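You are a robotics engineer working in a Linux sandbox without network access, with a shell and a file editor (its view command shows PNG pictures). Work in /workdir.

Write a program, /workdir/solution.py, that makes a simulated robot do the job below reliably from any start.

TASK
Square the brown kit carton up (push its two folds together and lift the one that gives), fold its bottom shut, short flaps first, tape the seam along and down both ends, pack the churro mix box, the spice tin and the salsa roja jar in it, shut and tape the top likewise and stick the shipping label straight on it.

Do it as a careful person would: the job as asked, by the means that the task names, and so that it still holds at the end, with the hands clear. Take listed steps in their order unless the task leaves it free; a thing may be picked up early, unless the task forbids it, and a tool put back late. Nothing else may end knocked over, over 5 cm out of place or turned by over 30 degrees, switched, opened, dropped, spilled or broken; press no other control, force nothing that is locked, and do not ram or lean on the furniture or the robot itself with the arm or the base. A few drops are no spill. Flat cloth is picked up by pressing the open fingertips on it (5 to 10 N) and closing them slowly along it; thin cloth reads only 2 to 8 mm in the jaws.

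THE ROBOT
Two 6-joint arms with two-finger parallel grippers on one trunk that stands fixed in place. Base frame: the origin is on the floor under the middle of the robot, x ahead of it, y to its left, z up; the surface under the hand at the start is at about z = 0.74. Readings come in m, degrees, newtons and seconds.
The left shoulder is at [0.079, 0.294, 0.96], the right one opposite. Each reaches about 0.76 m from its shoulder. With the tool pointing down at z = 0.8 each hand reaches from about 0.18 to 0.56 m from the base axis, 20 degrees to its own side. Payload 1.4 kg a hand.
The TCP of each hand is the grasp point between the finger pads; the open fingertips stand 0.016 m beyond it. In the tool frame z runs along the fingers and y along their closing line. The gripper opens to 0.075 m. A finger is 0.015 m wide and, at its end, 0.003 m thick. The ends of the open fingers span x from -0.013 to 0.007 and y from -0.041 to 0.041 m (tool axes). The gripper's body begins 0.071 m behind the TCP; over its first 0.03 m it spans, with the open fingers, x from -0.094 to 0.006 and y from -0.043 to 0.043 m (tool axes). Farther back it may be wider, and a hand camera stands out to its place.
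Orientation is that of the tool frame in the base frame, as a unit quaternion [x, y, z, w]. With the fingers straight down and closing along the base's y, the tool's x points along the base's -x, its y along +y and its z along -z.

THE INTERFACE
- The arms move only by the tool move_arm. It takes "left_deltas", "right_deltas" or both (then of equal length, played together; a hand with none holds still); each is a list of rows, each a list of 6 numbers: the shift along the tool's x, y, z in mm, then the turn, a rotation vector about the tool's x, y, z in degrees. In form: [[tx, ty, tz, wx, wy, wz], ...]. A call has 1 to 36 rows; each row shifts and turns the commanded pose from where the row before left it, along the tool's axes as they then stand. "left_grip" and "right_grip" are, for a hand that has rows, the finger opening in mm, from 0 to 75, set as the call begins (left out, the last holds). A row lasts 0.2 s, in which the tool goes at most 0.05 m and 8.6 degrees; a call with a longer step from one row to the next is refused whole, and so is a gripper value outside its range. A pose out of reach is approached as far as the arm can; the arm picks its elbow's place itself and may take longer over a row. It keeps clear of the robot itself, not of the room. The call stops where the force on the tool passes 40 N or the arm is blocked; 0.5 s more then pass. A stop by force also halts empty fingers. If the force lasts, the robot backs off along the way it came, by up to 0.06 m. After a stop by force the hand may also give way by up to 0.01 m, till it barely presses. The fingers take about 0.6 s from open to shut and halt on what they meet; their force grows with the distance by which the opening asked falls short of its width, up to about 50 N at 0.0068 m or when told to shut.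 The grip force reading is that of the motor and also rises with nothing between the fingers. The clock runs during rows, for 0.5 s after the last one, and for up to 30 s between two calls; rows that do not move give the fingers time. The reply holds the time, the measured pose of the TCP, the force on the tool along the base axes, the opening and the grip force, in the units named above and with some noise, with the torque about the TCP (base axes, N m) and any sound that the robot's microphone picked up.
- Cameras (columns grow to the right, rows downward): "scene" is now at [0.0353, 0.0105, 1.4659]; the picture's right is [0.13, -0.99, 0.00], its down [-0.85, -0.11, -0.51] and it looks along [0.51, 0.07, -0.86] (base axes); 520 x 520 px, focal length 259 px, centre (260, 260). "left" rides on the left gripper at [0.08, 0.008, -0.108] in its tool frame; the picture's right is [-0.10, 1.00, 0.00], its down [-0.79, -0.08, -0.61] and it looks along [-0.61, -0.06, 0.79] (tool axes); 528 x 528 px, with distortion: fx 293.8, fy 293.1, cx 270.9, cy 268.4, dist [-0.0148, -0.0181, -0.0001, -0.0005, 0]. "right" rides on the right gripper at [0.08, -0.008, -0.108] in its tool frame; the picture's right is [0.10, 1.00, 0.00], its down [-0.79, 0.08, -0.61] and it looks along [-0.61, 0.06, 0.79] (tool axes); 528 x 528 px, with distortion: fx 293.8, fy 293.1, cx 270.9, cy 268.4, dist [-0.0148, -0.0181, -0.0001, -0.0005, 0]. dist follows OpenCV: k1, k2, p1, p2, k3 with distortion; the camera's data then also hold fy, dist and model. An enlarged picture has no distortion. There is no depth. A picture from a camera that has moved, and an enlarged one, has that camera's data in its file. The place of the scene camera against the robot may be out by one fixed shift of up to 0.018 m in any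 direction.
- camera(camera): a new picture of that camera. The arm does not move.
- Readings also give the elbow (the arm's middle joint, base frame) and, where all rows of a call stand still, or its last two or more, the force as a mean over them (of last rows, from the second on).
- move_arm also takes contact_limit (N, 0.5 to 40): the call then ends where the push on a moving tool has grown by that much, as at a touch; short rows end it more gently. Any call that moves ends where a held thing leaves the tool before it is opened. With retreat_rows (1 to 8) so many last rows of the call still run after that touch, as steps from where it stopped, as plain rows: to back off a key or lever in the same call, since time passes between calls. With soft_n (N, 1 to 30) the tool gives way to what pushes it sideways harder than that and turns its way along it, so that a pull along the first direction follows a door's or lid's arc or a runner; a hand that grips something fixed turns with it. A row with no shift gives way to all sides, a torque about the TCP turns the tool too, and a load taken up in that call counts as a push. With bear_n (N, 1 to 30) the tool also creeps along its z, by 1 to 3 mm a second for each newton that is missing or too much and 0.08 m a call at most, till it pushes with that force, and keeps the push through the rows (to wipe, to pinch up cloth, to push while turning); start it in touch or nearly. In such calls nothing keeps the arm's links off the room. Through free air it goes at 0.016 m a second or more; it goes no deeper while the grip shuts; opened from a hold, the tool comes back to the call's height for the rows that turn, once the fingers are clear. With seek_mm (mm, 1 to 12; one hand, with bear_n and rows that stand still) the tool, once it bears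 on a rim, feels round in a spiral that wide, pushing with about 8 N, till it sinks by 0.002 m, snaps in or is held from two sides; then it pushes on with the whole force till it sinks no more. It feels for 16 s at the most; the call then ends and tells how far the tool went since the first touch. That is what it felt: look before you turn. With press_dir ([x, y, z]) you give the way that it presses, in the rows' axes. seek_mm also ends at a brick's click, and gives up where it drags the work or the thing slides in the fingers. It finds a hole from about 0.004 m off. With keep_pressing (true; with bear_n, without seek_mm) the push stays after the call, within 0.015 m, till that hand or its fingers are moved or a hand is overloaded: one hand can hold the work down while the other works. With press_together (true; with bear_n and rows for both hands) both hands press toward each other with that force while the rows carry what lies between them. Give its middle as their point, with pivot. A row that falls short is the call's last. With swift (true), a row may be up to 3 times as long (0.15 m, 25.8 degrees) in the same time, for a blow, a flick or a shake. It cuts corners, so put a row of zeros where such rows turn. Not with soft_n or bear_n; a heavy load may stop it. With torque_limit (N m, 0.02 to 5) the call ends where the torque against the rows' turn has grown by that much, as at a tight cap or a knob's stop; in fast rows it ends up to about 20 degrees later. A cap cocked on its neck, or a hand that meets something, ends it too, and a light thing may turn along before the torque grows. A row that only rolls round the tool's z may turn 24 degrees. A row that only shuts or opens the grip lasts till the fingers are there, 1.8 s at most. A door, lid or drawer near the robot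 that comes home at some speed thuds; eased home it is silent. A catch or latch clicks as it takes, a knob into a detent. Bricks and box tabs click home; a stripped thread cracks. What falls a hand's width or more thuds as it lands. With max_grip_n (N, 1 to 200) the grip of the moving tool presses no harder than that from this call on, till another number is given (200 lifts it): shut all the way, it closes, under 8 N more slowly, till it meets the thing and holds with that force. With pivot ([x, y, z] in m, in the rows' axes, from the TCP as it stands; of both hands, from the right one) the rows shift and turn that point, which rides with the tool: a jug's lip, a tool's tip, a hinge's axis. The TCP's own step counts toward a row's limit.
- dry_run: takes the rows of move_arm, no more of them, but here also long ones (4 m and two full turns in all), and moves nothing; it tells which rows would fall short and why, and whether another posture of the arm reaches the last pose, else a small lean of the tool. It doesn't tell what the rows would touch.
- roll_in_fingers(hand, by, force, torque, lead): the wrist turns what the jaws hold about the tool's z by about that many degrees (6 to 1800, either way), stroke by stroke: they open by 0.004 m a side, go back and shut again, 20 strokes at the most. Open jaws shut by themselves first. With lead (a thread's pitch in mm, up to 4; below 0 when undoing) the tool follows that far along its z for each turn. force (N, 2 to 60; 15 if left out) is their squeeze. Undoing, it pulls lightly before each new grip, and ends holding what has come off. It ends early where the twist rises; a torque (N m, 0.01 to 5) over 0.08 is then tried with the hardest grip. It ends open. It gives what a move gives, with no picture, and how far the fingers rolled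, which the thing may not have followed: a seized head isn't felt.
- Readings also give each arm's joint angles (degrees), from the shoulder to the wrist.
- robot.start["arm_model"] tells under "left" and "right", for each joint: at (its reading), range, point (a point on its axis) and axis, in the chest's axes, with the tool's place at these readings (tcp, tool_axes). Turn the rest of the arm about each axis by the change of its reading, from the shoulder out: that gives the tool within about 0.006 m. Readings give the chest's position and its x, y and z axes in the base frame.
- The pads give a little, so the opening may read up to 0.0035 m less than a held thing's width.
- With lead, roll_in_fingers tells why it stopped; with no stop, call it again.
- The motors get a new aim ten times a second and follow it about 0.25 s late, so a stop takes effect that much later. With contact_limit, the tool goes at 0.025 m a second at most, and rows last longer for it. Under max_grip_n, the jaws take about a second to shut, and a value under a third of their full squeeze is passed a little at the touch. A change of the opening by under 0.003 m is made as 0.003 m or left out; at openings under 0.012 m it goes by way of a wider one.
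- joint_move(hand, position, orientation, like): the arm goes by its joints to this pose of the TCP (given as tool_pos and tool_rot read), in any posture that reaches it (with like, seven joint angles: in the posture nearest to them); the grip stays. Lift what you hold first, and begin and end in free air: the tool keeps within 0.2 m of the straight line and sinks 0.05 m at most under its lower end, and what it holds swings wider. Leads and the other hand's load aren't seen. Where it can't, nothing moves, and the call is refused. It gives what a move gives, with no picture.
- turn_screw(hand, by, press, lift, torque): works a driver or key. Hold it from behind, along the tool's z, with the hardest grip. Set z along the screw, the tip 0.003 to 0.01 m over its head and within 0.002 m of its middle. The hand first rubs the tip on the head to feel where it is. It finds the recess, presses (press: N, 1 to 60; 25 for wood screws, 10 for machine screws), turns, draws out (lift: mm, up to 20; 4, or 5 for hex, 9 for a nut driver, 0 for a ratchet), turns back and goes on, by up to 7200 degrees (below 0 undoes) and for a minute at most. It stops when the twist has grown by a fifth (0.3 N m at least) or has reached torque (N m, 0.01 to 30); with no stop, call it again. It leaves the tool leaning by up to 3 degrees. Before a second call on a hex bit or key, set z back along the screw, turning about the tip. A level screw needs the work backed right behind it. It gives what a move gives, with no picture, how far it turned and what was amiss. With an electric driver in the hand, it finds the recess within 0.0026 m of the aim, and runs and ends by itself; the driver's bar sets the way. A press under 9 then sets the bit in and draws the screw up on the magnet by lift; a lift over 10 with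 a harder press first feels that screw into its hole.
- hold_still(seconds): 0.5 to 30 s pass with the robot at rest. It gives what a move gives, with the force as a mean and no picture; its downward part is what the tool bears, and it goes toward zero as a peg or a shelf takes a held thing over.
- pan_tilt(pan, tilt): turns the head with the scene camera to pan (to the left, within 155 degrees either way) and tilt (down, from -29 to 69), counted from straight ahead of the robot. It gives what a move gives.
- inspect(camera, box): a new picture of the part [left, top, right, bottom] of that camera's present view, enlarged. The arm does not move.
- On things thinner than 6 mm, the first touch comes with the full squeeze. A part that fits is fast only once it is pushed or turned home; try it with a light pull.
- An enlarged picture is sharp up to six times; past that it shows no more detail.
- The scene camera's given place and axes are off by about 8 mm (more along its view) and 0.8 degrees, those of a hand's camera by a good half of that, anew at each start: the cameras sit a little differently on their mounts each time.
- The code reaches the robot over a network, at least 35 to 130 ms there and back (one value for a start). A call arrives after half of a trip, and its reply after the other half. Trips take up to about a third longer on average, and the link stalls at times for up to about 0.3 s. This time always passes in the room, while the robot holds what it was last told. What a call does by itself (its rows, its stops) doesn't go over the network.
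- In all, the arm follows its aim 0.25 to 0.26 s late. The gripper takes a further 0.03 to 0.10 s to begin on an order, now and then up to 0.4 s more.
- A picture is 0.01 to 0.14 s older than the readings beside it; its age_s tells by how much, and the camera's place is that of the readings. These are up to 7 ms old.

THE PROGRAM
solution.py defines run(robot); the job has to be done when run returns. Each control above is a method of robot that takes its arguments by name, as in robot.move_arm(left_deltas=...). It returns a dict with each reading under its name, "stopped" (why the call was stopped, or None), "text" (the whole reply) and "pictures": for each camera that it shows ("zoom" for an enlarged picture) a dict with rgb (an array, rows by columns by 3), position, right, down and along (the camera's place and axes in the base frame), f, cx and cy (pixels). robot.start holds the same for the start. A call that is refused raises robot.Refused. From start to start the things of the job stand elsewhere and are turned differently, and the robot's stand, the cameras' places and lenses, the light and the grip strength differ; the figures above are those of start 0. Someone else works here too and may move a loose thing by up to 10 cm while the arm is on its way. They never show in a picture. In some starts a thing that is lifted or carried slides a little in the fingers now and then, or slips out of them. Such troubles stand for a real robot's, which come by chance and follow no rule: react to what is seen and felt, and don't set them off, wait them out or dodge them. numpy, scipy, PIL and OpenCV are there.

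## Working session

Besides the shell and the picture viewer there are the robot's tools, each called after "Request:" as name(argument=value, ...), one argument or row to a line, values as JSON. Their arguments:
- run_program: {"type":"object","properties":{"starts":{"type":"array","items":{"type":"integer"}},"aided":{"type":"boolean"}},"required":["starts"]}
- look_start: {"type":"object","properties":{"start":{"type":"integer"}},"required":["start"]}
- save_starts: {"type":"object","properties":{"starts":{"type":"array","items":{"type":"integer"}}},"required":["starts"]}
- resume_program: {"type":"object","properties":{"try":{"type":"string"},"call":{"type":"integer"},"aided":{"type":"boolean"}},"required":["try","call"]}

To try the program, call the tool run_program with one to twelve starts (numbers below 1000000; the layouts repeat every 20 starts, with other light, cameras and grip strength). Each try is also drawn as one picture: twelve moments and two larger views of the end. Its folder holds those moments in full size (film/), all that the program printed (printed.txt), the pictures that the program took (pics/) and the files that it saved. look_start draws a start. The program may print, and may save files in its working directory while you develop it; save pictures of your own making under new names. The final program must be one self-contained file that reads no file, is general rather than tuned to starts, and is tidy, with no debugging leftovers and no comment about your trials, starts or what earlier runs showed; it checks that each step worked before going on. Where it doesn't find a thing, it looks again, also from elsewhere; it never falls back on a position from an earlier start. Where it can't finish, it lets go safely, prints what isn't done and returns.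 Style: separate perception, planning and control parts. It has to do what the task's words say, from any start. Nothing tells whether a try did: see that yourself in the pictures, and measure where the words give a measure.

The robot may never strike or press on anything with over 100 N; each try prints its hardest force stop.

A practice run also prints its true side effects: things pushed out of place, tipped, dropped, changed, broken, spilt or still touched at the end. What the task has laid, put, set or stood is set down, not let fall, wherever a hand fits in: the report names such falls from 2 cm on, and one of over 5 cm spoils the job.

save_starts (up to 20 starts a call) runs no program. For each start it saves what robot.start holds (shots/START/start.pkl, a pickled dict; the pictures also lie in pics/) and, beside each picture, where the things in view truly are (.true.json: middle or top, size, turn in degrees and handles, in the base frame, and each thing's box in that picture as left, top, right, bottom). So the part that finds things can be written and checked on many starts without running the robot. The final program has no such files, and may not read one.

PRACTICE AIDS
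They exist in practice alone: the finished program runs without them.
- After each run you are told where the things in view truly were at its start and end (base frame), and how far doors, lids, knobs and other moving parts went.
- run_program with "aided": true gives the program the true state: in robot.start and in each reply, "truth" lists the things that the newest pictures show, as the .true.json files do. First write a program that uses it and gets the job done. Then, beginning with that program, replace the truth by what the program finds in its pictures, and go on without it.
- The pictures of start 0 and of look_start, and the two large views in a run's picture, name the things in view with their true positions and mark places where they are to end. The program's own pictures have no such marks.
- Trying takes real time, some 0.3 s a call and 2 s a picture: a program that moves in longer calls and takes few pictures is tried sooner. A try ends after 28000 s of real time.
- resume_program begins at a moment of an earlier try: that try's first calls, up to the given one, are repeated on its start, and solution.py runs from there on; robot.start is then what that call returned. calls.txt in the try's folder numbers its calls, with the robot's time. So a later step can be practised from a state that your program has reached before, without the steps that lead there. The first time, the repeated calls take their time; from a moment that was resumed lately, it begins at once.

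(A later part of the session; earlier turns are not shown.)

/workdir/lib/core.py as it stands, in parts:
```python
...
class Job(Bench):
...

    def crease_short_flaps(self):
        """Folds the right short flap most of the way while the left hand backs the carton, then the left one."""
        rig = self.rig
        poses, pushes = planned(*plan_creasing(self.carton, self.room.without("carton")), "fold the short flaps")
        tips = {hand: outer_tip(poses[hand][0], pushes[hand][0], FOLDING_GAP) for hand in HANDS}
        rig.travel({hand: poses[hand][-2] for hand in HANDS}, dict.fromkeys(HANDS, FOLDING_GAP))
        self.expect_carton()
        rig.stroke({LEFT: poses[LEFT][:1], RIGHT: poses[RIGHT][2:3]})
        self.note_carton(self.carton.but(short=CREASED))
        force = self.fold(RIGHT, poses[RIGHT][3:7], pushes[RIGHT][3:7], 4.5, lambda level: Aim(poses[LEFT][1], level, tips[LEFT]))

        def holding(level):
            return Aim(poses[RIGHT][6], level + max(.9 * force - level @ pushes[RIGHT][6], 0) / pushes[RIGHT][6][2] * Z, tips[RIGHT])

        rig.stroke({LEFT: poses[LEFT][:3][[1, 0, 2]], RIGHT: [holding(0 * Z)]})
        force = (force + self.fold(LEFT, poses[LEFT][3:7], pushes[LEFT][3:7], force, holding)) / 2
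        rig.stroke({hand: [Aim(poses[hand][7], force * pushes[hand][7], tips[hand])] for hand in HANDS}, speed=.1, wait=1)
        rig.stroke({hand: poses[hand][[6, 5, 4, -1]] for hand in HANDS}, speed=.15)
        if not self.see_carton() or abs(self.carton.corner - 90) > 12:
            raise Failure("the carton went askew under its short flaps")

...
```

```bash
cd /workdir; for s in 0 1 3 8 12 6 13; do echo "== $s"; grep -E "overbend" runs/048_start$s/trace.txt | head -9 | tail -4 | cut -c1-200 | sed 's/fold_short_flaps.overbend_short_flaps.//'; done; for s in 6 13; do echo == $s; grep -E "crease|roll_up" runs/048_start$s/trace.txt | head -24 | cut -c1-200| sed 's/fold_short_flaps.//;s/crease_short_flaps/cr/'; done
```

```text
== 0
121 180s stroke L lag[-9 2 -4] F[6 5 3] w0 R lag[6 -0 -0] F[-1 -0 3] w0 | [309 -107 866] -79 90 c87 [-2 129 -2 136]  
122 181s stroke L lag[-5 -0 -1] F[-2 -2 1] w0 R lag[6 1 0] F[-2 -3 1] w0 | [309 -106 866] -79 90 c87 [-2 145 -2 153]  
123 182s stroke L lag[-5 -0 -1] F[1 -1 1] w0 R lag[5 0 1] F[-1 0 2] w0 | [309 -106 866] -79 90 c87 [-2 145 -2 153]  
125 193s stroke L lag[15 10 -0] F[7 4 3] w0 R lag[-0 -3 0] F[-1 -1 -1] w0 | [309 -107 866] -79 90 c87 [-2 99 -2 98]  
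== 1
120 188s stroke L lag[-8 0 -2] F[2 0 4] w0 R lag[6 -1 -0] F[-3 -0 4] w0 | [325 -54 866] -77 90 c88 [-0 132 0 127]  
121 189s stroke L lag[-9 -1 -2] F[5 2 5] w0 R lag[7 -0 4] F[-4 3 6] w0 | [325 -54 866] -77 90 c87 [-0 152 0 148]  
122 190s stroke L lag[-7 -1 -2] F[-1 -1 2] w0 R lag[5 -0 4] F[-3 2 3] w0 | [325 -54 866] -77 90 c87 [-0 152 0 146]  
124 201s stroke L lag[-1 -1 2] F[-3 -3 -4] w0 R lag[-1 -0 1] F[1 -4 -3] w0 | [325 -54 866] -77 90 c87 [-0 98 0 97]  
== 3
116 183s stroke L lag[-5 -0 -3] F[-2 -3 2] w0 R lag[3 -1 -1] F[-3 1 4] w0 | [296 -105 866] -79 90 c87 [-0 125 -0 127]  
117 184s stroke L lag[-6 -1 -2] F[5 2 2] w0 R lag[7 -2 1] F[-2 0 3] w0 | [296 -105 866] -79 90 c87 [-0 152 -0 151]  
118 184s stroke L lag[-5 -1 -2] F[-0 -0 1] w0 R lag[7 -2 1] F[-2 1 2] w0 | [296 -105 866] -79 90 c87 [-0 152 -0 150]  
120 195s stroke L lag[0 -2 2] F[-5 -3 -3] w0 R lag[-1 -1 1] F[2 -6 -3] w0 | [296 -106 866] -79 90 c87 [-0 92 -0 90]  
== 8
173 275s stroke L lag[-6 1 -1] F[3 0 3] w0 R lag[8 0 -1] F[-1 -2 4] w0 | [322 -48 866] -77 90 c88 [-2 131 -3 125]  
174 275s stroke L lag[-11 -2 -3] F[7 3 4] w0 R lag[9 0 2] F[-2 -3 3] w0 | [322 -48 866] -78 90 c88 [-1 147 -2 156]  
175 276s stroke L lag[-10 -2 -3] F[-1 -2 2] w0 R lag[7 0 2] F[-0 -2 0] w0 | [322 -48 866] -78 90 c88 [-1 146 -2 155]  
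177 287s stroke L lag[1 -1 2] F[-4 -4 -4] w0 R lag[1 -1 1] F[-0 -2 -1] w0 | [324 -48 866] -78 90 c88 [-1 88 -2 93]  
== 12
126 193s stroke L lag[-14 2 4] F[2 -2 6] w0 R lag[8 2 3] F[-1 0 3] w0 | [302 -92 866] -78 90 c88 [-2 152 -2 152]  
127 194s stroke L lag[-13 0 -2] F[5 2 4] w0 R lag[8 2 2] F[-3 3 2] w0 | [302 -92 866] -78 90 c88 [-2 153 -2 156]  
129 205s stroke L lag[-1 -0 -0] F[-4 -4 -4] w0 R lag[-2 -2 3] F[-0 -2 -2] w0 | [303 -92 866] -79 90 c88 [-2 92 -2 94]  
134 215s travel L lag[1 4 1] F[-4 -2 -2] w0 R lag[-0 1 1] F[0 -1 -1] w0 | [303 -92 866] -79 90 c88 [-2 92 -2 94]  
== 6
== 13
118 210s travel L lag[3 0 2] F[-1 2 2] w0 R lag[2 -2 0] F[-1 2 -0] w0 | [393 -78 866] -29 90 c61 [1 5 -1 1]  
122 213s stroke L lag[4 1 4] F[-1 -0 1] w0 R lag[-0 -1 -1] F[0 -1 0] w0 | [398 -89 866] -28 90 c62 [1 5 -1 2]  
123 214s stroke L lag[-2 4 -4] F[-0 1 2] w0 R lag[6 -4 -4] F[1 4 5] w0 | [421 -86 866] -31 90 c59 [1 5 -1 3]  
124 215s stroke L lag[-5 5 6] F[1 3 4] w0 R lag[4 3 12] F[2 -4 8] w0 | [423 -83 866] -31 90 c59 [2 5 -1 2]  
== 6
64 110s roll_up/lead/travel L lag[0 -5 4] F[-1 -2 3] w70 | [475 -153 742] -103 0 c85 [0 -0 0 0]  
68 112s roll_up/lead/stroke L lag[-3 -2 2] F[-1 -3 1] w70 | [475 -153 742] -103 0 c85 [0 -0 0 0]  
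69 113s roll_up/lead/grip L lag[-1 -0 12] F[0 -0 1] w3 | [467 -151 750] -104 5 c84 [0 -0 -10 0]  
70 118s roll_up/lead/stroke L lag[1 -4 9] F[-1 -7 0] w3 | [374 -47 867] -78 90 c84 [0 -0 4 0]  
71 119s roll_up/lead/grip L lag[-0 -5 10] F[1 0 0] w70 | [375 -48 866] -78 90 c83 [0 -0 1 0]  
72 120s roll_up/lead/stroke L lag[1 -1 1] F[-5 -7 -4] w70 | [375 -48 866] -78 90 c83 [0 -0 1 0]  
86 140s cr/travel L lag[-3 -3 2] F[-0 1 0] w50 R lag[2 1 -4] F[-2 -7 -4] w50 | [375 -48 866] -78 90 c83 [0 -0 1 0]  
90 142s cr/stroke L lag[-1 -0 1] F[2 2 1] w50 R lag[1 2 -3] F[1 3 1] w50 | [375 -48 866] -78 90 c83 [0 -0 1 0]  
91 143s cr/fold/stroke R lag[1 -3 -4] F[5 1 2] w50 L lag[1 -2 0] F[-3 -0 -1] w50 | [374 -47 866] -77 90 c82 [0 14 1 7]  
92 144s cr/fold/stroke R lag[2 -6 -10] F[2 1 2] w50 L lag[0 -1 0] F[-1 1 0] w50 | [408 -35 866] -59 90 c61 [-1 3 -1 3]  
93 144s cr/fold/stroke R lag[2 -2 -5] F[3 6 4] w50 L lag[2 -1 2] F[-0 2 0] w50 | [411 -34 866] -55 90 c58 [-1 3 -1 2]  
94 146s cr/stroke L lag[-2 1 -3] F[-1 -3 -3] w50 R lag[4 -3 -6] F[-0 1 2] w50 | [410 -34 866] -54 90 c70 [-1 3 -1 2]  
95 147s cr/fold/stroke L lag[-1 -4 -3] F[-5 -2 -2] w50 R lag[-2 -4 -3] F[1 -0 0] w50 | [408 -33 867] -54 90 c46 [-2 3 -1 5]  
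96 148s cr/fold/stroke L lag[-1 -6 -8] F[-3 -3 -0] w50 R lag[-2 -5 -5] F[2 0 0] w50 | [413 -53 866] -48 90 c50 [-1 3 -1 2]  
97 148s cr/fold/stroke L lag[-5 -6 -9] F[2 4 2] w50 R lag[-2 -6 -7] F[1 1 1] w50 | [424 -72 866] -44 90 c56 [-1 3 -1 2]  
98 150s cr/stroke L lag[-12 -7 -12] F[-1 -0 1] w50 R lag[2 -3 -2] F[0 2 4] w50 | [430 -75 866] -42 90 c54 [-2 3 -1 2]  
99 152s cr/stroke L lag[1 -0 -1] F[2 3 1] w50 R lag[2 1 1] F[-2 -7 -4] w50 | [442 -106 866] -41 90 c68 [-1 3 -1 2]  
117 190s cr/travel L lag[-3 -2 5] F[0 5 2] w50 R lag[1 1 -0] F[-0 -1 0] w50 | [378 16 866] -90 90 c71 [-0 3 -1 1]  
121 192s cr/stroke L lag[-1 -2 4] F[-1 -3 -0] w50 R lag[0 0 1] F[0 0 -0] w50 | [378 16 866] -90 90 c71 [-0 3 -1 1]  
122 193s cr/fold/stroke R lag[-7 -7 -2] F[3 -2 -0] w50 L lag[9 -4 5] F[-2 -0 -1] w50 | [402 2 866] -76 90 c61 [-1 7 -1 4]  
123 193s cr/fold/stroke R lag[-1 -6 -5] F[1 1 3] w50 L lag[7 -3 5] F[1 2 1] w50 | [404 5 866] -74 90 c58 [-1 4 -1 3]  
124 194s cr/fold/stroke R lag[3 -4 -2] F[3 -1 1] w50 L lag[4 -1 4] F[0 2 0] w50 | [410 8 866] -70 90 c56 [-1 3 -1 3]  
125 196s cr/stroke L lag[-1 -1 -5] F[-0 0 -1] w50 R lag[7 -2 -5] F[1 -1 1] w50 | [409 12 866] -69 90 c66 [-1 3 -1 2]  
126 197s cr/fold/stroke L lag[4 -4 -2] F[-1 -6 -2] w50 R lag[-5 -6 -2] F[1 3 1] w50 | [408 -6 866] -62 90 c52 [-1 3 -1 2]  
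== 13
61 113s roll_up/lead/travel L lag[-0 1 1] F[-0 0 3] w70 | [431 -29 742] -92 0 c89 [0 -0 0 0]  
65 115s roll_up/lead/stroke L lag[-0 -1 -0] F[-0 -1 2] w70 | [431 -29 742] -92 0 c89 [0 -0 0 0]  
66 117s roll_up/lead/grip L lag[2 0 8] F[0 -1 2] w3 | [426 -29 746] -92 4 c89 [0 -0 -12 0]  
67 121s roll_up/lead/stroke L lag[3 -3 11] F[-2 -7 -0] w3 | [317 -49 867] -76 90 c86 [0 -0 4 0]  
68 122s roll_up/lead/grip L lag[1 -1 -0] F[-1 -1 -1] w70 | [317 -49 866] -77 90 c86 [0 -0 1 0]  
69 123s roll_up/lead/stroke L lag[1 -2 2] F[-5 -5 -4] w70 | [317 -49 866] -77 90 c86 [0 -0 1 0]  
83 145s cr/travel L lag[-0 1 -2] F[1 1 0] w50 R lag[0 -0 2] F[1 -6 -2] w50 | [317 -49 866] -77 90 c86 [0 -0 1 0]  
87 146s cr/stroke L lag[-0 1 1] F[-0 0 1] w50 R lag[-1 -0 2] F[0 1 0] w50 | [317 -49 866] -77 90 c86 [0 -0 1 0]  
88 148s cr/fold/stroke R lag[-1 -1 -1] F[5 1 3] w50 L lag[3 -2 1] F[-5 -1 -1] w51 | [316 -49 866] -76 90 c86 [0 16 1 6]  
89 149s cr/fold/stroke R lag[11 -2 -7] F[6 2 3] w50 L lag[1 -1 0] F[-5 -2 -0] w51 | [316 -41 866] -76 90 c83 [0 19 0 9]  
90 150s cr/fold/stroke R lag[23 -4 -11] F[8 -0 5] w50 L lag[-3 2 0] F[-4 0 2] w51 | [320 -30 866] -75 90 c78 [-0 22 -2 12]  
91 151s cr/stroke L lag[-4 -0 -8] F[-1 -0 -2] w51 R lag[20 -10 -23] F[1 -0 1] w50 | [315 -18 868] -72 90 c74 [-0 8 -2 2]  
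92 152s cr/fold/stroke L lag[1 -9 -10] F[-5 -3 -2] w51 R lag[-10 -11 -10] F[2 3 0] w50 | [321 -16 866] -46 90 c40 [-2 6 -3 4]  
93 154s cr/fold/stroke L lag[-1 -11 -16] F[-0 -0 0] w51 R lag[-11 -13 -10] F[0 -1 -1] w50 | [322 -17 866] -45 90 c44 [-1 6 -2 2]  
94 154s cr/fold/stroke L lag[-6 -5 -11] F[-0 2 2] w51 R lag[2 -13 -17] F[-0 4 1] w50 | [325 -29 866] -45 90 c48 [-1 6 -2 2]  
95 156s cr/stroke L lag[-14 -11 -18] F[-2 -1 3] w50 R lag[6 -6 -8] F[2 1 3] w50 | [329 -34 866] -39 90 c33 [-2 5 -2 1]  
96 158s cr/stroke L lag[1 1 -2] F[-1 -4 -3] w51 R lag[0 -1 1] F[0 -2 -1] w50 | [358 -80 866] -34 90 c61 [-1 5 -2 -0]  
```

```bash
cd /workdir; cat src/10_arm.py src/52_handling.py; sed -n 1,172p src/50_room.py
```

```text
# ======================================================================================
# The arms: kinematics and shape
# ======================================================================================

HANDS = LEFT, RIGHT = "left", "right"
SIDE = {LEFT: 1, RIGHT: -1}
OTHER = {LEFT: RIGHT, RIGHT: LEFT}
LIMITS = np.array([[-148, 173], [-88, 118], [2, 175], [-88, 88], [2, 178], [-118, 118.]])
STIFFNESS = np.array([80, 80, 80, 10, 10, 10.])  # of the joints, N m / rad
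UPPER_ARM, FOREARM, FOREARM_RISE, WRIST, HAND, HAND_OFFSET = .264, .245, .06, .074, .1663, .044
OPEN = .075


def chain(hand, q):
    """Tool pose, joint places and joint axes for joint angles of shape (..., 6)."""
    s = SIDE[hand]
    q1, q2, q3, q4, q5, q6 = np.moveaxis(np.radians(q), -1, 0)[..., None]
    out = np.cos(q1) * X - s * np.sin(q1) * Y
    across = np.cos(q1) * Y + s * np.sin(q1) * X
    base = np.array([.06, .3 * s, .96]) + 0 * out
    shoulder = base + .02 * out
    elbow = shoulder + UPPER_ARM * (np.sin(q2) * out + np.cos(q2) * Z)
    c, d = np.sin(q2 + q3), -np.cos(q2 + q3)
    cuff = elbow + FOREARM * (c * out - d * Z) + FOREARM_RISE * (d * out + c * Z)
    c, d = np.sin(q2 + q3 + q4), -np.cos(q2 + q3 + q4)
    ahead, under = c * out - d * Z, -d * out - c * Z
    wrist = cuff + WRIST * ahead
    z = ahead * np.sin(q5) - s * across * np.cos(q5)
    x = under * np.cos(q6) - s * np.cross(z, under) * np.sin(q6)
    T = np.zeros(out.shape[:-1] + (4, 4))
    T[..., :3, :] = np.stack([x, np.cross(z, x), z, wrist + HAND * z + HAND_OFFSET * x], -1)
    T[..., 3, 3] = 1
    places = np.stack([base, shoulder, elbow, cuff, wrist, wrist], -2)
    axes = np.stack([-s * Z + 0 * out, across, across, across, -s * under, -s * z], -2)
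    return T, places, axes


def forward(hand, q):
    return chain(hand, q)[0]


def inverse(hand, T):
    """Joint angles for tool poses (..., 4, 4) and their margin to the limits (negative: out of reach)."""
    s = SIDE[hand]
    T = np.asarray(T)
    x, z = T[..., :3, 0], T[..., :3, 2]
    w = T[..., :3, 3] - HAND * z - HAND_OFFSET * x - [.06, .3 * s, .96]
    out = unit(w * [1, 1, 0])
    across = np.cross(Z, out)
    pitch = np.arctan2(-z[..., 2], (z * out).sum(-1))
    pitch = np.where(pitch < -1.75, pitch + 2 * np.pi, pitch)
    r = (w * out).sum(-1) - .02 - WRIST * np.cos(pitch)
    h = w[..., 2] + WRIST * np.sin(pitch)
    a, b, d = UPPER_ARM, np.hypot(FOREARM, FOREARM_RISE), np.hypot(r, h)
    bend = np.arccos(np.clip((d * d - a * a - b * b) / (2 * a * b), -1, 1))
    q2 = np.arctan2(r, h) - np.arctan2(b * np.sin(bend), a + b * np.cos(bend))
    q3 = bend + np.arctan2(FOREARM_RISE, FOREARM)
    under = -np.sin(pitch)[..., None] * out - np.cos(pitch)[..., None] * Z
    q = np.degrees(np.stack([
        -s * np.arctan2(out[..., 1], out[..., 0]), q2, q3, pitch - q2 - q3 + np.pi / 2,
        np.pi / 2 + s * np.arcsin(np.clip((z * across).sum(-1), -1, 1)),
        -s * np.arctan2((x * np.cross(z, under)).sum(-1), (x * under).sum(-1))], -1))
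    margin = np.minimum(q - LIMITS[:, 0], LIMITS[:, 1] - q).min(-1)
    return q, np.minimum(margin, np.degrees(bend) - 12 - 1000 * np.maximum(d - a - b, 0))


def jacobian(hand, q, local):
    """How a point of the tool moves with the joints (3 x 6, per radian)."""
    T, places, axes = chain(hand, q)
    return np.cross(axes, apply(T, local) - places).T


def give(hand, q, local, force):
    """The angles by which the soft joints yield when a point of the tool exerts a force."""
    return np.degrees(jacobian(hand, q, local).T @ force / STIFFNESS)


def compliance(hand, q, local):
    """How far a point of the tool gives way to a force (3 x 3, m / N)."""
    J = jacobian(hand, q, local)
    return J / STIFFNESS @ J.T


def fingertip(width=0., finger=0):
    """The end of one finger (1 or -1), or the middle between both (0), in the tool frame."""
    return np.array([-.002, finger * (width / 2 + .0015), .016])


def finger_edges(width):
    """Points along the edges of both fingers, in the tool frame."""
    return np.array([(x, f * (width / 2 + y), .016 - back) for back in np.arange(0, .066, .002) for f in (-1, 1)
                     for x in (.005, -.008 - 1.3 * back) for y in (0, .003 + .3 * back)])


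def hand_balls(width):
    """The hand as balls (x, y, z, radius) in the tool frame."""
    slices = [(.013, .003, (.002, -.005)), (.002, .005, (0, -.01, -.021)),
              (-.012, .007, (-.002, -.014, -.026, -.037)), (-.028, .0105, (-.005, -.022, -.039, -.055)),
              (-.048, .015, (-.01, -.033, -.056, -.079))]
    balls = [(x, f * (width / 2 + r - .001), z, r) for z, r, xs in slices for x in xs for f in (-1, 1)]
    balls += [(x, y, -.085, .021) for x in (-.075, -.044, -.013) for y in (-.024, .024)]
    balls += [(x, 0, -.064, .016) for x in (-.078, -.044, -.01)] + [(-.044, 0, z, .035) for z in (-.12, -.145, -.17)]
    return np.array(balls + [(.08, 0, -.115, .019)] + [(x, 0, -.12, .011) for x in (.01, .031, .052)])


def arm_balls(hand, q, tool_balls):
    """Middles (..., n, 3) and radii (n) of the balls of an arm and of what rides on its tool."""
    T, places, axes = chain(hand, q)
    riding = np.einsum("...ij,nj->...ni", T[..., :3, :3], tool_balls[:, :3]) + T[..., None, :3, 3]
    links = [(1, t) for t in (0, .25, .5, .75)] + [(2, t) for t in (0, .2, .4, .6, .8)] + [(3, 0), (3, .5)]
    fixed = np.stack([places[..., k, :] * (1 - t) + places[..., k + 1, :] * t for k, t in links], -2)
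    motor = np.stack([places[..., 4, :] + SIDE[hand] * out * axes[..., 4, :] for out in (.04, .072)], -2)
    return np.concatenate([riding, fixed, motor], -2), np.r_[tool_balls[:, 3], [.05] * 9, .042, .04, .038, .038]


# ======================================================================================
# Planning: looking, picking and placing
# ======================================================================================

EYE, SIGHT = np.array([.08, 0, -.108]), unit([-.27, 0, 1])  # the hand camera and its freest line of sight
APPROACH = .07
WEIGHTS = {BOX: 1.4, TIN: .7, JAR: 1.4, GUN: 4.5, LABEL: 0}
SQUEEZES = {BOX: 12, TIN: 12, JAR: 15, GUN: 200}


def look_poses(hand, target, solids, count, distances=(.32, .45)):
    """Poses on the hand's own side from which it sees the target, with the wrist set most differently."""
    random = np.random.default_rng(0)
    sights = unit(random.normal(0, .5, (1200, 3)) * [1, 1, 0] - Z)
    poses = np.array([placed(frame(sight, heading(random.uniform(0, 360))) @ frame(SIGHT, X).T, EYE,
                             target - random.uniform(*distances) * sight) for sight in sights])
    poses = poses[SIDE[hand] * (poses[:, 1, 3] - target[1]) > 0]
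    poses = poses[merit(hand, poses[:, None], hand_balls(OPEN), solids, .04) > .9]
    if len(poses) < count:
        raise Failure(f"the {hand} hand finds no place to look from")
    wrists = inverse(hand, poses)[0][:, 3:] * [1, 1, .6]
    chosen = [np.linalg.norm(wrists - wrists.mean(0), axis=1).argmin()]
    while len(chosen) < count:
        chosen.append(np.linalg.norm(wrists[:, None] - wrists[chosen], axis=-1).min(1).argmax())
    return poses[sorted(chosen, key=lambda k: wrists[k, 2])]


def gun_grasp(side, lean, roll=0):
    """A grasp on the gun's handle; side 1 has the hand's camera toward the roller."""
    return pose([.04, 0, -.004], rot(X, roll) @ rot(Y, -lean) @ frame(-Z, side * X))


def grasps(name):
    """Tool poses on a thing, in its frame, and how much each is disliked."""
    if name == GUN:
        choices = [(gun_grasp(side, lean, roll), abs(lean) / 150 + abs(roll) / 25)
                   for side in (-1, 1) for lean in range(-20, 61, 10) for roll in (0, -8, 8, -16, 16)]
    else:
        height = .023 - GOODS[name][2] / 2
        choices = [(pose(height * Z, frame(-Z, heading(yaw)) @ rot(X, roll) @ rot(Y, lean)), abs(lean) / 150 + abs(roll) / 25)
                   for yaw in range(0, 360, 20 if name == JAR else 180) for roll in ((0,) if name == JAR else (-10, 0, 10))
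                   for lean in (-45, -30, -15, 0, 12, 24)]
    return np.array([grasp for grasp, _ in choices]), np.array([dislike for _, dislike in choices])


def handling(hand, poses, grips, solids):
    """The merit (poses, grips) of taking or leaving a thing at each pose with each grasp."""
    at = (poses[:, None] @ grips).reshape(-1, 4, 4)
    strokes = np.stack([at, at @ pose(-APPROACH * Z), pose(.04 * Z) @ at], 1)
    return merit(hand, strokes, hand_balls(OPEN), solids, .012).reshape(len(poses), len(grips))


def plan_transfer(name, start, goals, costs, solids, hands=HANDS):
    """The best hand, grasp and goal for carrying a thing from start to one of the goals."""
    grips, dislikes = grasps(name)
    picks = {hand: handling(hand, start[None], grips, solids)[0] for hand in hands}
    order, best, plan = np.argsort(costs)[:500], -np.inf, None
    for first, hand in itertools.product(range(0, len(order), 25), hands):
        some = order[first:first + 25]
        usable = np.flatnonzero((picks[hand] > 0) & (picks[hand] - dislikes - costs[some[0]] > best))
        if len(usable):
            merits = np.minimum(handling(hand, goals[some], grips[usable], solids), picks[hand][usable])
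            scores = np.where(merits > 0, merits - dislikes[usable] - costs[some, None], -np.inf)
            goal, grip = np.unravel_index(scores.argmax(), scores.shape)
            if scores.max() > best:
                best, plan = scores.max(), (hand, grips[usable[grip]], goals[some[goal]])
    if plan is None:
        raise Failure(f"no way to carry the {name}")
    return plan


def balls_at(name, poses):
    balls = thing_balls(name, np.eye(4))
    return balls[:, :3] @ np.swapaxes(poses[..., :3, :3], -1, -2) + poses[..., None, :3, 3], balls[:, 3]


def free_places(name, near, table, solids, swept, reach=.4):
    """Poses on the table at which a thing is clear of the obstacles and of all that will pass."""
    front, left, right = table
    step, yaws = {GUN: (.04, range(0, 360, 15)), JAR: (.015, [0])}.get(name, (.02, range(0, 360, 30)))
    poses = np.array([resting(name, x, y, yaw) for x in np.arange(front + .04, .68, step) for y in np.arange(left - .04, right, -step)
                      if np.hypot(x - near[0], y - near[1]) < reach for yaw in yaws])
    middles, radii = balls_at(name, poses)
    keep = ((middles[..., :2] - radii[:, None] > [front + .01, right + .01]) & (middles[..., 1:2] + radii[:, None] < left - .01)).all((1, 2))
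    keep[keep] = swept.distance(middles[keep], radii) > .012
    keep[keep] = clearance(middles[keep], radii, solids) > .015
    return poses[keep]


class Swept:
    """What will pass over the table: the arms on their strokes (hand, poses, opening), and the carton."""

    def __init__(self, strokes=(), cartons=()):
        self.strokes, self.cartons = list(strokes), list(cartons)

    def __add__(self, other):
        return Swept(self.strokes + other.strokes, self.cartons + other.cartons)

    @staticmethod
    def cells(points):
        return np.round((points[..., :2] - GRID[0, 0, :2]) / GRID_STEP).astype(int)

    def arms(self, wider=0.):
        return [arm_balls(hand, inverse(hand, np.array(poses))[0], hand_balls(width + wider)) for hand, poses, width in self.strokes]

    def distance(self, middles, radii):
        """How far a thing of these balls (..., n, 3) lies from all that passes lower than its top."""
        top, free = (middles[..., 2] + radii).max(initial=TABLE) + .01, np.ones(GRID.shape[:2], np.uint8)
        for passing, sizes in self.arms(.03):
            sections = sizes ** 2 - np.maximum(passing[..., 2] - top, 0) ** 2
            for (i, j), section in zip(self.cells(passing[sections > 0]), sections[sections > 0]):
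                cv2.circle(free, (int(j), int(i)), int(np.sqrt(section) / GRID_STEP + .5), 0, -1)
        for carton in self.cartons:
            cv2.fillConvexPoly(free, cv2.convexHull(self.cells(carton.faces().reshape(-1, 3))[:, ::-1].astype(np.int32)), 0)
        cells = np.clip(self.cells(middles), 0, np.array(free.shape) - 1)
        return (cv2.distanceTransform(free, cv2.DIST_L2, 5)[cells[..., 0], cells[..., 1]] * GRID_STEP - radii).min(-1)

    def room(self, name, poses):
        """The distance of a thing at each of these poses (..., 4, 4)."""
        return self.distance(*balls_at(name, poses))

    def hits(self, name, T):
        return (Swept(cartons=self.cartons).room(name, T) < .004
                or any(clearance(*balls, thing_solids(name, T)).min() < .003 for balls in self.arms()))


# ======================================================================================
# Planning: clearance and routes
# ======================================================================================

NO_BALLS = np.zeros((0, 4))
PEDESTAL = [(pose([0, 0, .9]), np.array([.06, .06, .6])), (pose([.03, .01, 1.5]), np.array([.09, .12, .09]))]


class Aim:
    """A tool pose, with the force that a point of the tool is to exert there."""

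    def __init__(self, T, force=(0, 0, 0), at=fingertip()):
        self.T, self.force, self.at = T, np.array(force, float), at

    def toward(self, other, t):
        return Aim(between(self.T, other.T, t), self.force * (1 - t) + other.force * t, other.at)


def solid(T, size, middle=(0, 0, 0)):
    """An obstacle: a pose and half sizes."""
    return T @ pose(middle), np.asarray(size) / 2


def sheets(faces):
    """Obstacles for boards with these faces."""
    solids = []
    for a, b, c, d in faces:
        axes = frame(np.cross(b - a, d - a), b - a)
        solids.append(solid(pose((a + c) / 2, axes), [np.linalg.norm(b - a), np.linalg.norm(d - a), BOARD]))
    return solids


UNKNOWN = [solid(pose([.7, -.1, TABLE]), [1.1, 2.2, .16]), solid(pose([.9, -.2, TABLE]), [.5, 1., .62])]


def leaflet_solids(place):
    foot = planar(*place, TABLE) @ pose([0, 0, 0], rot(X, -LEAFLET_LEAN))
    return [solid(foot, [LEAFLET_SIZE[0], .06, LEAFLET_SIZE[1]], [0, .03, LEAFLET_SIZE[1] / 2])]


def thing_solids(name, T):
    if name == GUN:
        return [solid(T, [.12, .022, .034]), solid(T, [.1, .1, .058], ROLL), solid(T, [.075, .06, .058], [.21, -.02, 0]),
                solid(T, [.07, .05, .01], [.06, .02, -.024])]
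    if name == LABEL:
        return [solid(T, LABEL_SIZE + [0, 0, .004])]
    return [solid(T, GOODS[name])]


def thing_balls(name, T):
    """A thing as balls, in the frame in which it has the pose T."""
    if name == GUN:
        balls = [(x, 0, 0, .017) for x in (-.045, -.015, .015, .045)]
        balls += [(*(ROLL + .03 * heading(a)), .028) for a in range(0, 360, 45)]
        balls += [(*(p + z * Z), .012) for p in (ROLLER, (.215, -.01, 0), (.195, -.02, 0)) for z in (-.017, 0, .017)]
    else:
        size = LABEL_SIZE + .004 if name == LABEL else GOODS[name]
        radius = size.min() / 2
        balls = [(*((size / 2 - radius) * [x, y, 0]), radius) for x in (-1, 0, 1) for y in (-1, 0, 1)]
    balls = np.array(balls)
    return np.c_[apply(T, balls[:, :3]), balls[:, 3]]


def clearance(middles, radii, solids):
    """The least distance between balls (..., n, 3) and obstacles."""
    least = np.full(middles.shape[:-2], 1.)
    for T, half in solids:
        over = np.abs((middles - T[:3, 3]) @ T[:3, :3]) - half
        distance = np.sqrt((np.maximum(over, 0) ** 2).sum(-1)) + np.minimum(over.max(-1), 0)
        least = np.minimum(least, (distance - radii).min(-1))
    return least


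def apart(first, second):
    """The least distance between two sets of balls."""
    (a, a_radii), (b, b_radii) = first, second
    square = (a * a).sum(-1)[..., :, None] + (b * b).sum(-1)[..., None, :] - 2 * a @ np.swapaxes(b, -1, -2)
    return (np.sqrt(np.maximum(square, 0)) - a_radii[:, None] - b_radii).min((-1, -2))


class Room:
    """The obstacles by name."""

    def __init__(self):
        self.solids = {"table": [solid(pose([.7, -.1, TABLE - .058]), [1.1, 2.2, .1])], "robot": PEDESTAL}

    def without(self, *names):
        return [s for name, solids in self.solids.items() if name not in names for s in solids]


def ease(hand, poses, balls, solids):
    """For tool poses (..., 4, 4): the joints' margin and the clearance of the arm."""
    q, margin = inverse(hand, poses)
    clear = np.full(margin.shape, -1.)
    if (margin > 0).any():
        clear[margin > 0] = clearance(*arm_balls(hand, q[margin > 0], balls), solids)
    return margin, clear


def merit(hand, strokes, balls, solids, enough=.02):
    """For strokes (n, steps, 4, 4): positive where all steps are in reach and clear, 1 where they amply are."""
    strokes = np.asarray(strokes)
    result = np.minimum((inverse(hand, strokes)[1].min(-1) - 3) / 12, 1)
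    for part in np.array_split(np.flatnonzero(result > 0), 1 + len(result) * strokes.shape[1] // 2000):
        if len(part):
            result[part] = np.minimum(result[part], ease(hand, strokes[part], balls, solids)[1].min(-1) / enough)
    return result


def joint_line(hand, a, b, step=.02):
    """Joint angles from a to b, so close that no part of the arm jumps farther than the step."""
    travel = np.radians(np.abs(b - a)) @ [.5, .5, .4, .28, .22, .14]
    return np.linspace(a, b, 2 + int(travel / step))


def find_route(hand, start, goal, balls, solids, other, known=(), ample=.025):
    """Joint waypoints from start to goal that keep clear of the obstacles and of the other arm's balls; known ones are tried too."""
    def room(q):
        own = arm_balls(hand, q, balls)
        return np.minimum(clearance(*own, solids), apart(own, other) - .01)

    ends = np.array([start, goal])
    end_room, end_tools = room(ends), forward(hand, ends)

    def passable(q):
        away = np.linalg.norm(forward(hand, q)[:, None, :3, 3] - end_tools[:, :3, 3], axis=-1)
        return room(q) >= np.minimum((end_room - .003 + .15 * away).min(1), ample)

    if passable(joint_line(hand, start, goal)).all():
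        return [start, goal]
    random = np.random.default_rng(0)
    near = [shifted(backed(T, back), up * Z) for T in end_tools for back in (0, .05, .1) for up in (0, .05, .11, .2)]
    q, margin = inverse(hand, np.array(near))
    nodes = np.vstack([ends, q[margin > 1], rest_angles(hand), *known])
    blocked = set()
    for count in (30, 80, 150):
        mixes = start + (goal - start) * random.uniform(-.1, 1.1, (count, 6)) + random.normal(0, 1, (count, 6)) * [15, 20, 20, 25, 20, 20]
        mixes = np.clip(mixes, LIMITS[:, 0] + 3, LIMITS[:, 1] - 3)
        mixes = mixes[np.abs(inverse(hand, forward(hand, mixes))[0] - mixes).max(1) < .1]
        nodes = np.vstack([nodes, mixes[passable(mixes)]])
        cost = np.linalg.norm((nodes[:, None] - nodes) * [1.5, 1.5, 1.2, .8, .7, .5], axis=-1) + 15
        queue, done = [(cost[0, 1], 0., [0])], set()
        for _ in range(400):
            if not queue:
                break
            _, length, path = heapq.heappop(queue)
            last, leg = path[-1], tuple(path[-2:])
            if last in done or leg in blocked:
                continue
            if len(leg) == 2 and not passable(joint_line(hand, *nodes[list(leg)])).all():
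                blocked.add(leg)
                continue
            if last == 1:
                return list(nodes[path])
            done.add(last)
            for k in set(range(len(nodes))) - done:
                heapq.heappush(queue, (length + cost[last, k] + cost[k, 1] * (k != 1), length + cost[last, k], path + [k]))
    if ample > .02:
        return find_route(hand, start, goal, balls, solids, other, known, .012)
    raise Failure(f"no clear way for the {hand} arm")


def rest_pose(hand):
    """Where a hand waits, out of the way and of the cameras' sight."""
    out = heading(55 * SIDE[hand])
    return pose([.06, .3 * SIDE[hand], 1.03] + .27 * out, frame(-Z + .15 * out, -out))


def rest_angles(hand):
    return inverse(hand, rest_pose(hand))[0]
```

```bash
cd /workdir; echo == 10; cut -c1-170 runs/048_start10/log.txt | sed -n 6,24p; echo == 8; cut -c1-170 runs/048_start8/log.txt | grep -E "see|FAIL|DONE" | head -30; echo == 12; cut -c1-170 runs/048_start12/log.txt | grep -B3 -A1 "did not follow" | head; echo == 0;  cut -c1-170 runs/048_start0/log.txt | grep -B3 -A1 "not where" | head
```

```text
== 10
[21 20s] DONE 0 finding the things
[24 42s]  confirm tape  True [338 -477 -13] [-20 -3 0]
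[33 53s]  confirm tape  True [516 -406 -89] [-16 -2 -0]
[35 57s]  see slide_flat/expect_carton 0.87 lying [308 -99 -78] c2 [0 0 0 0] err [-12 -0 -1] c2 [0 -0 0 0]
[40 65s]  see square_up/slide_flat 0.92 lying [371 -171 -101] c2 [0 0 0 0] err [-14 -1 -1] c2 [0 -0 0 0]
[42 68s]  see break_open/expect_carton 0.92 lying [371 -171 -101] c2 [0 0 0 0] err [-14 -1 -1] c2 [0 -0 0 0]
[52 88s]  see square_up/square 0.70 lying [366 -152 -99] c90 [0 0 0 0] err [-14 -2 -1] c89 [0 -0 0 0]
[52 88s] DONE 1 squaring the carton
[52 88s] FAIL roll_up/shift/lead/planned no way to take the carton by a flap
[57 96s]  see whole/recover 0.74 lying [366 -152 -99] c90 [0 0 0 0] err [-14 -2 -1] c89 [0 -0 0 0]
[57 96s] FAIL roll_up/shift/lead/planned no way to take the carton by a flap
[59 99s]  see whole/recover 0.71 lying [366 -152 -99] c90 [0 0 0 0] err [-14 -2 -1] c89 [0 -0 0 0]
[59 99s] FAIL roll_up/shift/lead/planned no way to take the carton by a flap
[61 102s]  see whole/recover 0.72 lying [366 -152 -99] c90 [0 0 0 0] err [-14 -2 -1] c89 [0 -0 0 0]
[61 102s] FAIL roll_up/shift/lead/planned no way to take the carton by a flap
Traceback (most recent call last):
  File "/workdir/lib/core.py", line 2501, in shift
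    self.lead(goal, plan, self.weight() / 2 * unit(goal.T[:3, 3] - self.carton.T[:3, 3]))
    ~~~~~~~~~^^^^^^^^^^^^^^^^^^^^^^^^^^^^^^^^^^^^^^^^^^^^^^^^^^^^^^^^^^^^^^^^^^^^^^^^^^^^
== 8
[21 17s] DONE 0 finding the things
[57 86s]  see slide_flat/expect_carton 0.84 lying [511 -251 -91] c2 [0 0 0 0] err [-3 0 -0] c2 [0 -0 0 0]
[62 94s]  see square_up/slide_flat 0.92 lying [438 -163 -119] c2 [0 0 0 0] err [-2 -0 -0] c2 [0 0 0 0]
[64 99s]  see slide_flat/expect_carton 0.94 lying [438 -163 -120] c2 [0 0 0 0] err [-2 0 -1] c2 [0 0 0 0]
[69 106s]  see square_up/slide_flat 0.90 lying [425 -154 -120] c2 [0 0 0 0] err [-2 -1 -0] c2 [-0 0 0 0]
[71 110s]  see slide_flat/expect_carton 0.91 lying [424 -153 -121] c2 [0 0 0 0] err [-3 -0 -1] c2 [-0 0 0 0]
[76 117s]  see square_up/slide_flat 0.62 lying [418 -149 -120] c2 [0 0 0 0] err [-3 -0 -0] c2 [-0 0 0 0]
[78 122s]  see slide_flat/expect_carton 0.91 lying [419 -150 -121] c2 [0 0 0 0] err [-2 -1 -1] c2 [-0 0 0 0]
[83 128s]  see square_up/slide_flat 0.63 lying [414 -147 -120] c2 [0 0 0 0] err [-4 0 -0] c2 [-0 0 0 0]
[83 128s] FAIL _run_module_as_main/_run_code/whole/square_up the flat carton does not come to its place
[85 130s]  see whole/recover 0.92 lying [416 -148 -121] c2 [0 0 0 0] err [-2 -1 -1] c2 [-0 0 0 0]
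[87 141s]  see slide_flat/expect_carton 0.87 lying [416 -148 -121] c2 [0 0 0 0] err [-2 -1 -1] c2 [-0 0 0 0]
[92 148s]  see square_up/slide_flat 0.53 lying [411 -144 -120] c2 [0 0 0 0] err [-4 1 -0] c2 [0 0 0 0]
[94 153s]  see slide_flat/expect_carton 0.86 lying [412 -145 -121] c2 [0 0 0 0] err [-3 -0 -1] c2 [0 0 0 0]
[99 159s]  see square_up/slide_flat 0.63 lying [406 -141 -120] c2 [0 0 0 0] err [-5 1 -0] c2 [0 0 0 0]
[101 164s]  see slide_flat/expect_carton 0.87 lying [409 -143 -121] c2 [0 0 0 0] err [-2 -1 -1] c2 [0 0 0 0]
[106 171s]  see square_up/slide_flat 0.91 lying [405 -133 -119] c2 [0 0 0 0] err [-1 -0 -1] c2 [0 0 0 0]
[108 176s]  see slide_flat/expect_carton 0.91 lying [405 -133 -119] c2 [0 0 0 0] err [-1 -0 -1] c2 [0 0 0 0]
[113 182s]  see square_up/slide_flat 0.92 lying [401 -108 -102] c2 [0 0 0 0] err [-2 -1 -1] c2 [0 0 0 0]
[113 182s] FAIL _run_module_as_main/_run_code/whole/square_up the flat carton does not come to its place
[115 184s]  see whole/recover 0.92 lying [401 -108 -102] c2 [0 0 0 0] err [-2 -1 -1] c2 [0 0 0 0]
[117 188s]  see break_open/expect_carton 0.91 lying [401 -108 -102] c2 [0 0 0 0] err [-2 -1 -1] c2 [0 0 0 0]
[127 208s]  see square_up/square 0.74 lying [401 -86 -102] c89 [0 0 0 0] err [-2 -1 -0] c89 [0 0 0 0]
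[127 208s] DONE 1 squaring the carton
[130 226s]  see lead/expect_carton 0.81 lying [401 -86 -102] c89 [0 0 0 0] err [-2 -1 -0] c89 [0 0 0 0]
[138 235s]  see roll_up/lead 0.63 on its op [400 -38 -79] c91 [0 1 4 -1] err [4 -3 -2] c87 [0 0 1 0]
[138 235s] DONE 2 standing it bottom up
[152 255s]  see crease_short_flaps/expect_carton 0.61 on its op [397 -38 -78] c92 [0 1 4 1] err [1 -3 -1] c87 [0 0 1 0]
[165 267s]  see fold_short_flaps/crease_short_flaps 0.64 on its op [400 -34 -79] c91 [44 40 3 -0] err [4 -4 -2] c87 [-2 38 -2 42]
[167 270s]  see overbend_short_flaps/expect_carton 0.60 on its op [397 -35 -78] c93 [44 41 1 -0] err [1 -5 -1] c87 [-2 38 -2 42]
== 12
[78 129s]  see lead/expect_carton 0.42 lying [439 -168 -106] c86 [0 0 0 0] err [-10 -1 1] c85 [0 -0 0 0]
[86 139s]  see roll_up/lead 0.28 on its op [358 -89 -74] c89 [1 -1 0 3] err [-12 -3 6] c82 [0 -0 1 0]
[88 143s]  see roll_up/lead 0.21 on its op [355 -92 -69] c89 [-1 -10 -0 -0] err [-14 -6 11] c82 [0 -0 1 0]
[88 143s] FAIL whole/stand_up/roll_up/lead the carton did not follow the hand
[90 144s]  see whole/recover 0.18 on its op [365 -100 -71] c89 [-1 -4 -2 3] err [-5 -15 9] c82 [0 -0 1 0]
== 0
[129 198s]  see lead/expect_carton 0.57 on its op [392 -94 -80] c92 [72 108 0 -2] err [7 -2 -1] c87 [-2 99 -2 98]
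[137 205s]  see shift/lead 0.59 on its op [431 -178 -84] c101 [119 107 -1 -3] err [12 -17 -3] c87 [-1 87 -1 92]
[139 209s]  see shut_long_flaps/expect_carton 0.60 on its op [426 -162 -82] c92 [57 99 -1 -2] err [7 -1 -1] c87 [-1 87 -1 92]
[141 209s] FAIL whole/seal/shut_long_flaps/expect_carton the carton is not where it was
[145 216s]  see whole/recover 0.72 on its op [429 -161 -83] c89 [89 87 51 -2] err [10 -0 -2] c87 [-1 87 -1 92]
```

```bash
cd /workdir; grep slide_flat runs/048_start8/trace.txt | grep stroke | cut -c1-170 | head -8; ls runs/048_start8/film | head -3; python dev/vw.py 48:8:69 48:12:86 48:12:90 48:0:137; cat dev/vw.py
```

```text
60 92s square_up/slide_flat/stroke L lag[-0 -1 -2] F[0 1 -2] w0 R lag[2 0 -4] F[1 -0 -1] w0 | [440 -163 742] -119 0 c2 [0 0 0 0]  
67 103s square_up/slide_flat/stroke L lag[-1 -0 -1] F[2 2 -2] w0 R lag[2 -1 -2] F[-1 2 -2] w0 | [427 -153 742] -120 0 c2 [-0 0 0 0]  
74 114s square_up/slide_flat/stroke L lag[-0 -1 -2] F[-0 0 -3] w0 R lag[2 -0 -2] F[3 -2 1] w0 | [421 -149 742] -120 0 c2 [-0 0 0 0]  
81 125s square_up/slide_flat/stroke L lag[-2 -0 -2] F[-0 -1 -2] w0 R lag[4 0 -2] F[2 0 -1] w0 | [418 -147 742] -120 0 c2 [-0 0 0 0]  
90 145s square_up/slide_flat/stroke L lag[-1 0 -3] F[-0 0 -1] w0 R lag[4 0 -1] F[1 -1 0] w0 | [415 -145 742] -120 0 c2 [0 0 0 0]  
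97 156s square_up/slide_flat/stroke L lag[-1 -0 -3] F[-0 -3 -2] w0 R lag[3 -1 -3] F[-0 -1 -1] w0 | [411 -142 742] -120 0 c2 [0 0 0 0]  
104 168s square_up/slide_flat/stroke L lag[-1 -0 -3] F[-2 -5 -0] w0 R lag[1 -1 -2] F[1 -0 -2] w0 | [406 -133 742] -118 0 c2 [0 0 0 0]  
111 179s square_up/slide_flat/stroke L lag[1 -0 -4] F[2 6 -1] w0 R lag[1 -1 -3] F[-0 -1 -1] w0 | [403 -107 742] -101 0 c2 [0 0 0 0]  
00_0s.png
01_38s.png
02_56s.png
"""python dev/vw.py RUN START n n n ... -> m.png"""
import sys;sys.path.insert(0,'/workdir/lib')
from harness import *
ims=[]
for a in sys.argv[1:]:
    r,s,n=a.split(':');v=get_view(f'/workdir/runs/{int(r):03d}_start{s}/view_{int(n):03d}.pkl');im=cv2.resize(v.rgb[...,::-1],(440,440));cv2.putText(im,a,(4,16),0,.5,(0,255,255),1);ims.append(im)
c=min(len(ims),3 if len(ims)!=4 else 2)
while len(ims)%c: ims.append(ims[0]*0)
cv2.imwrite('/workdir/m.png',np.vstack([np.hstack(ims[i:i+c]) for i in range(0,len(ims),c)]))
```

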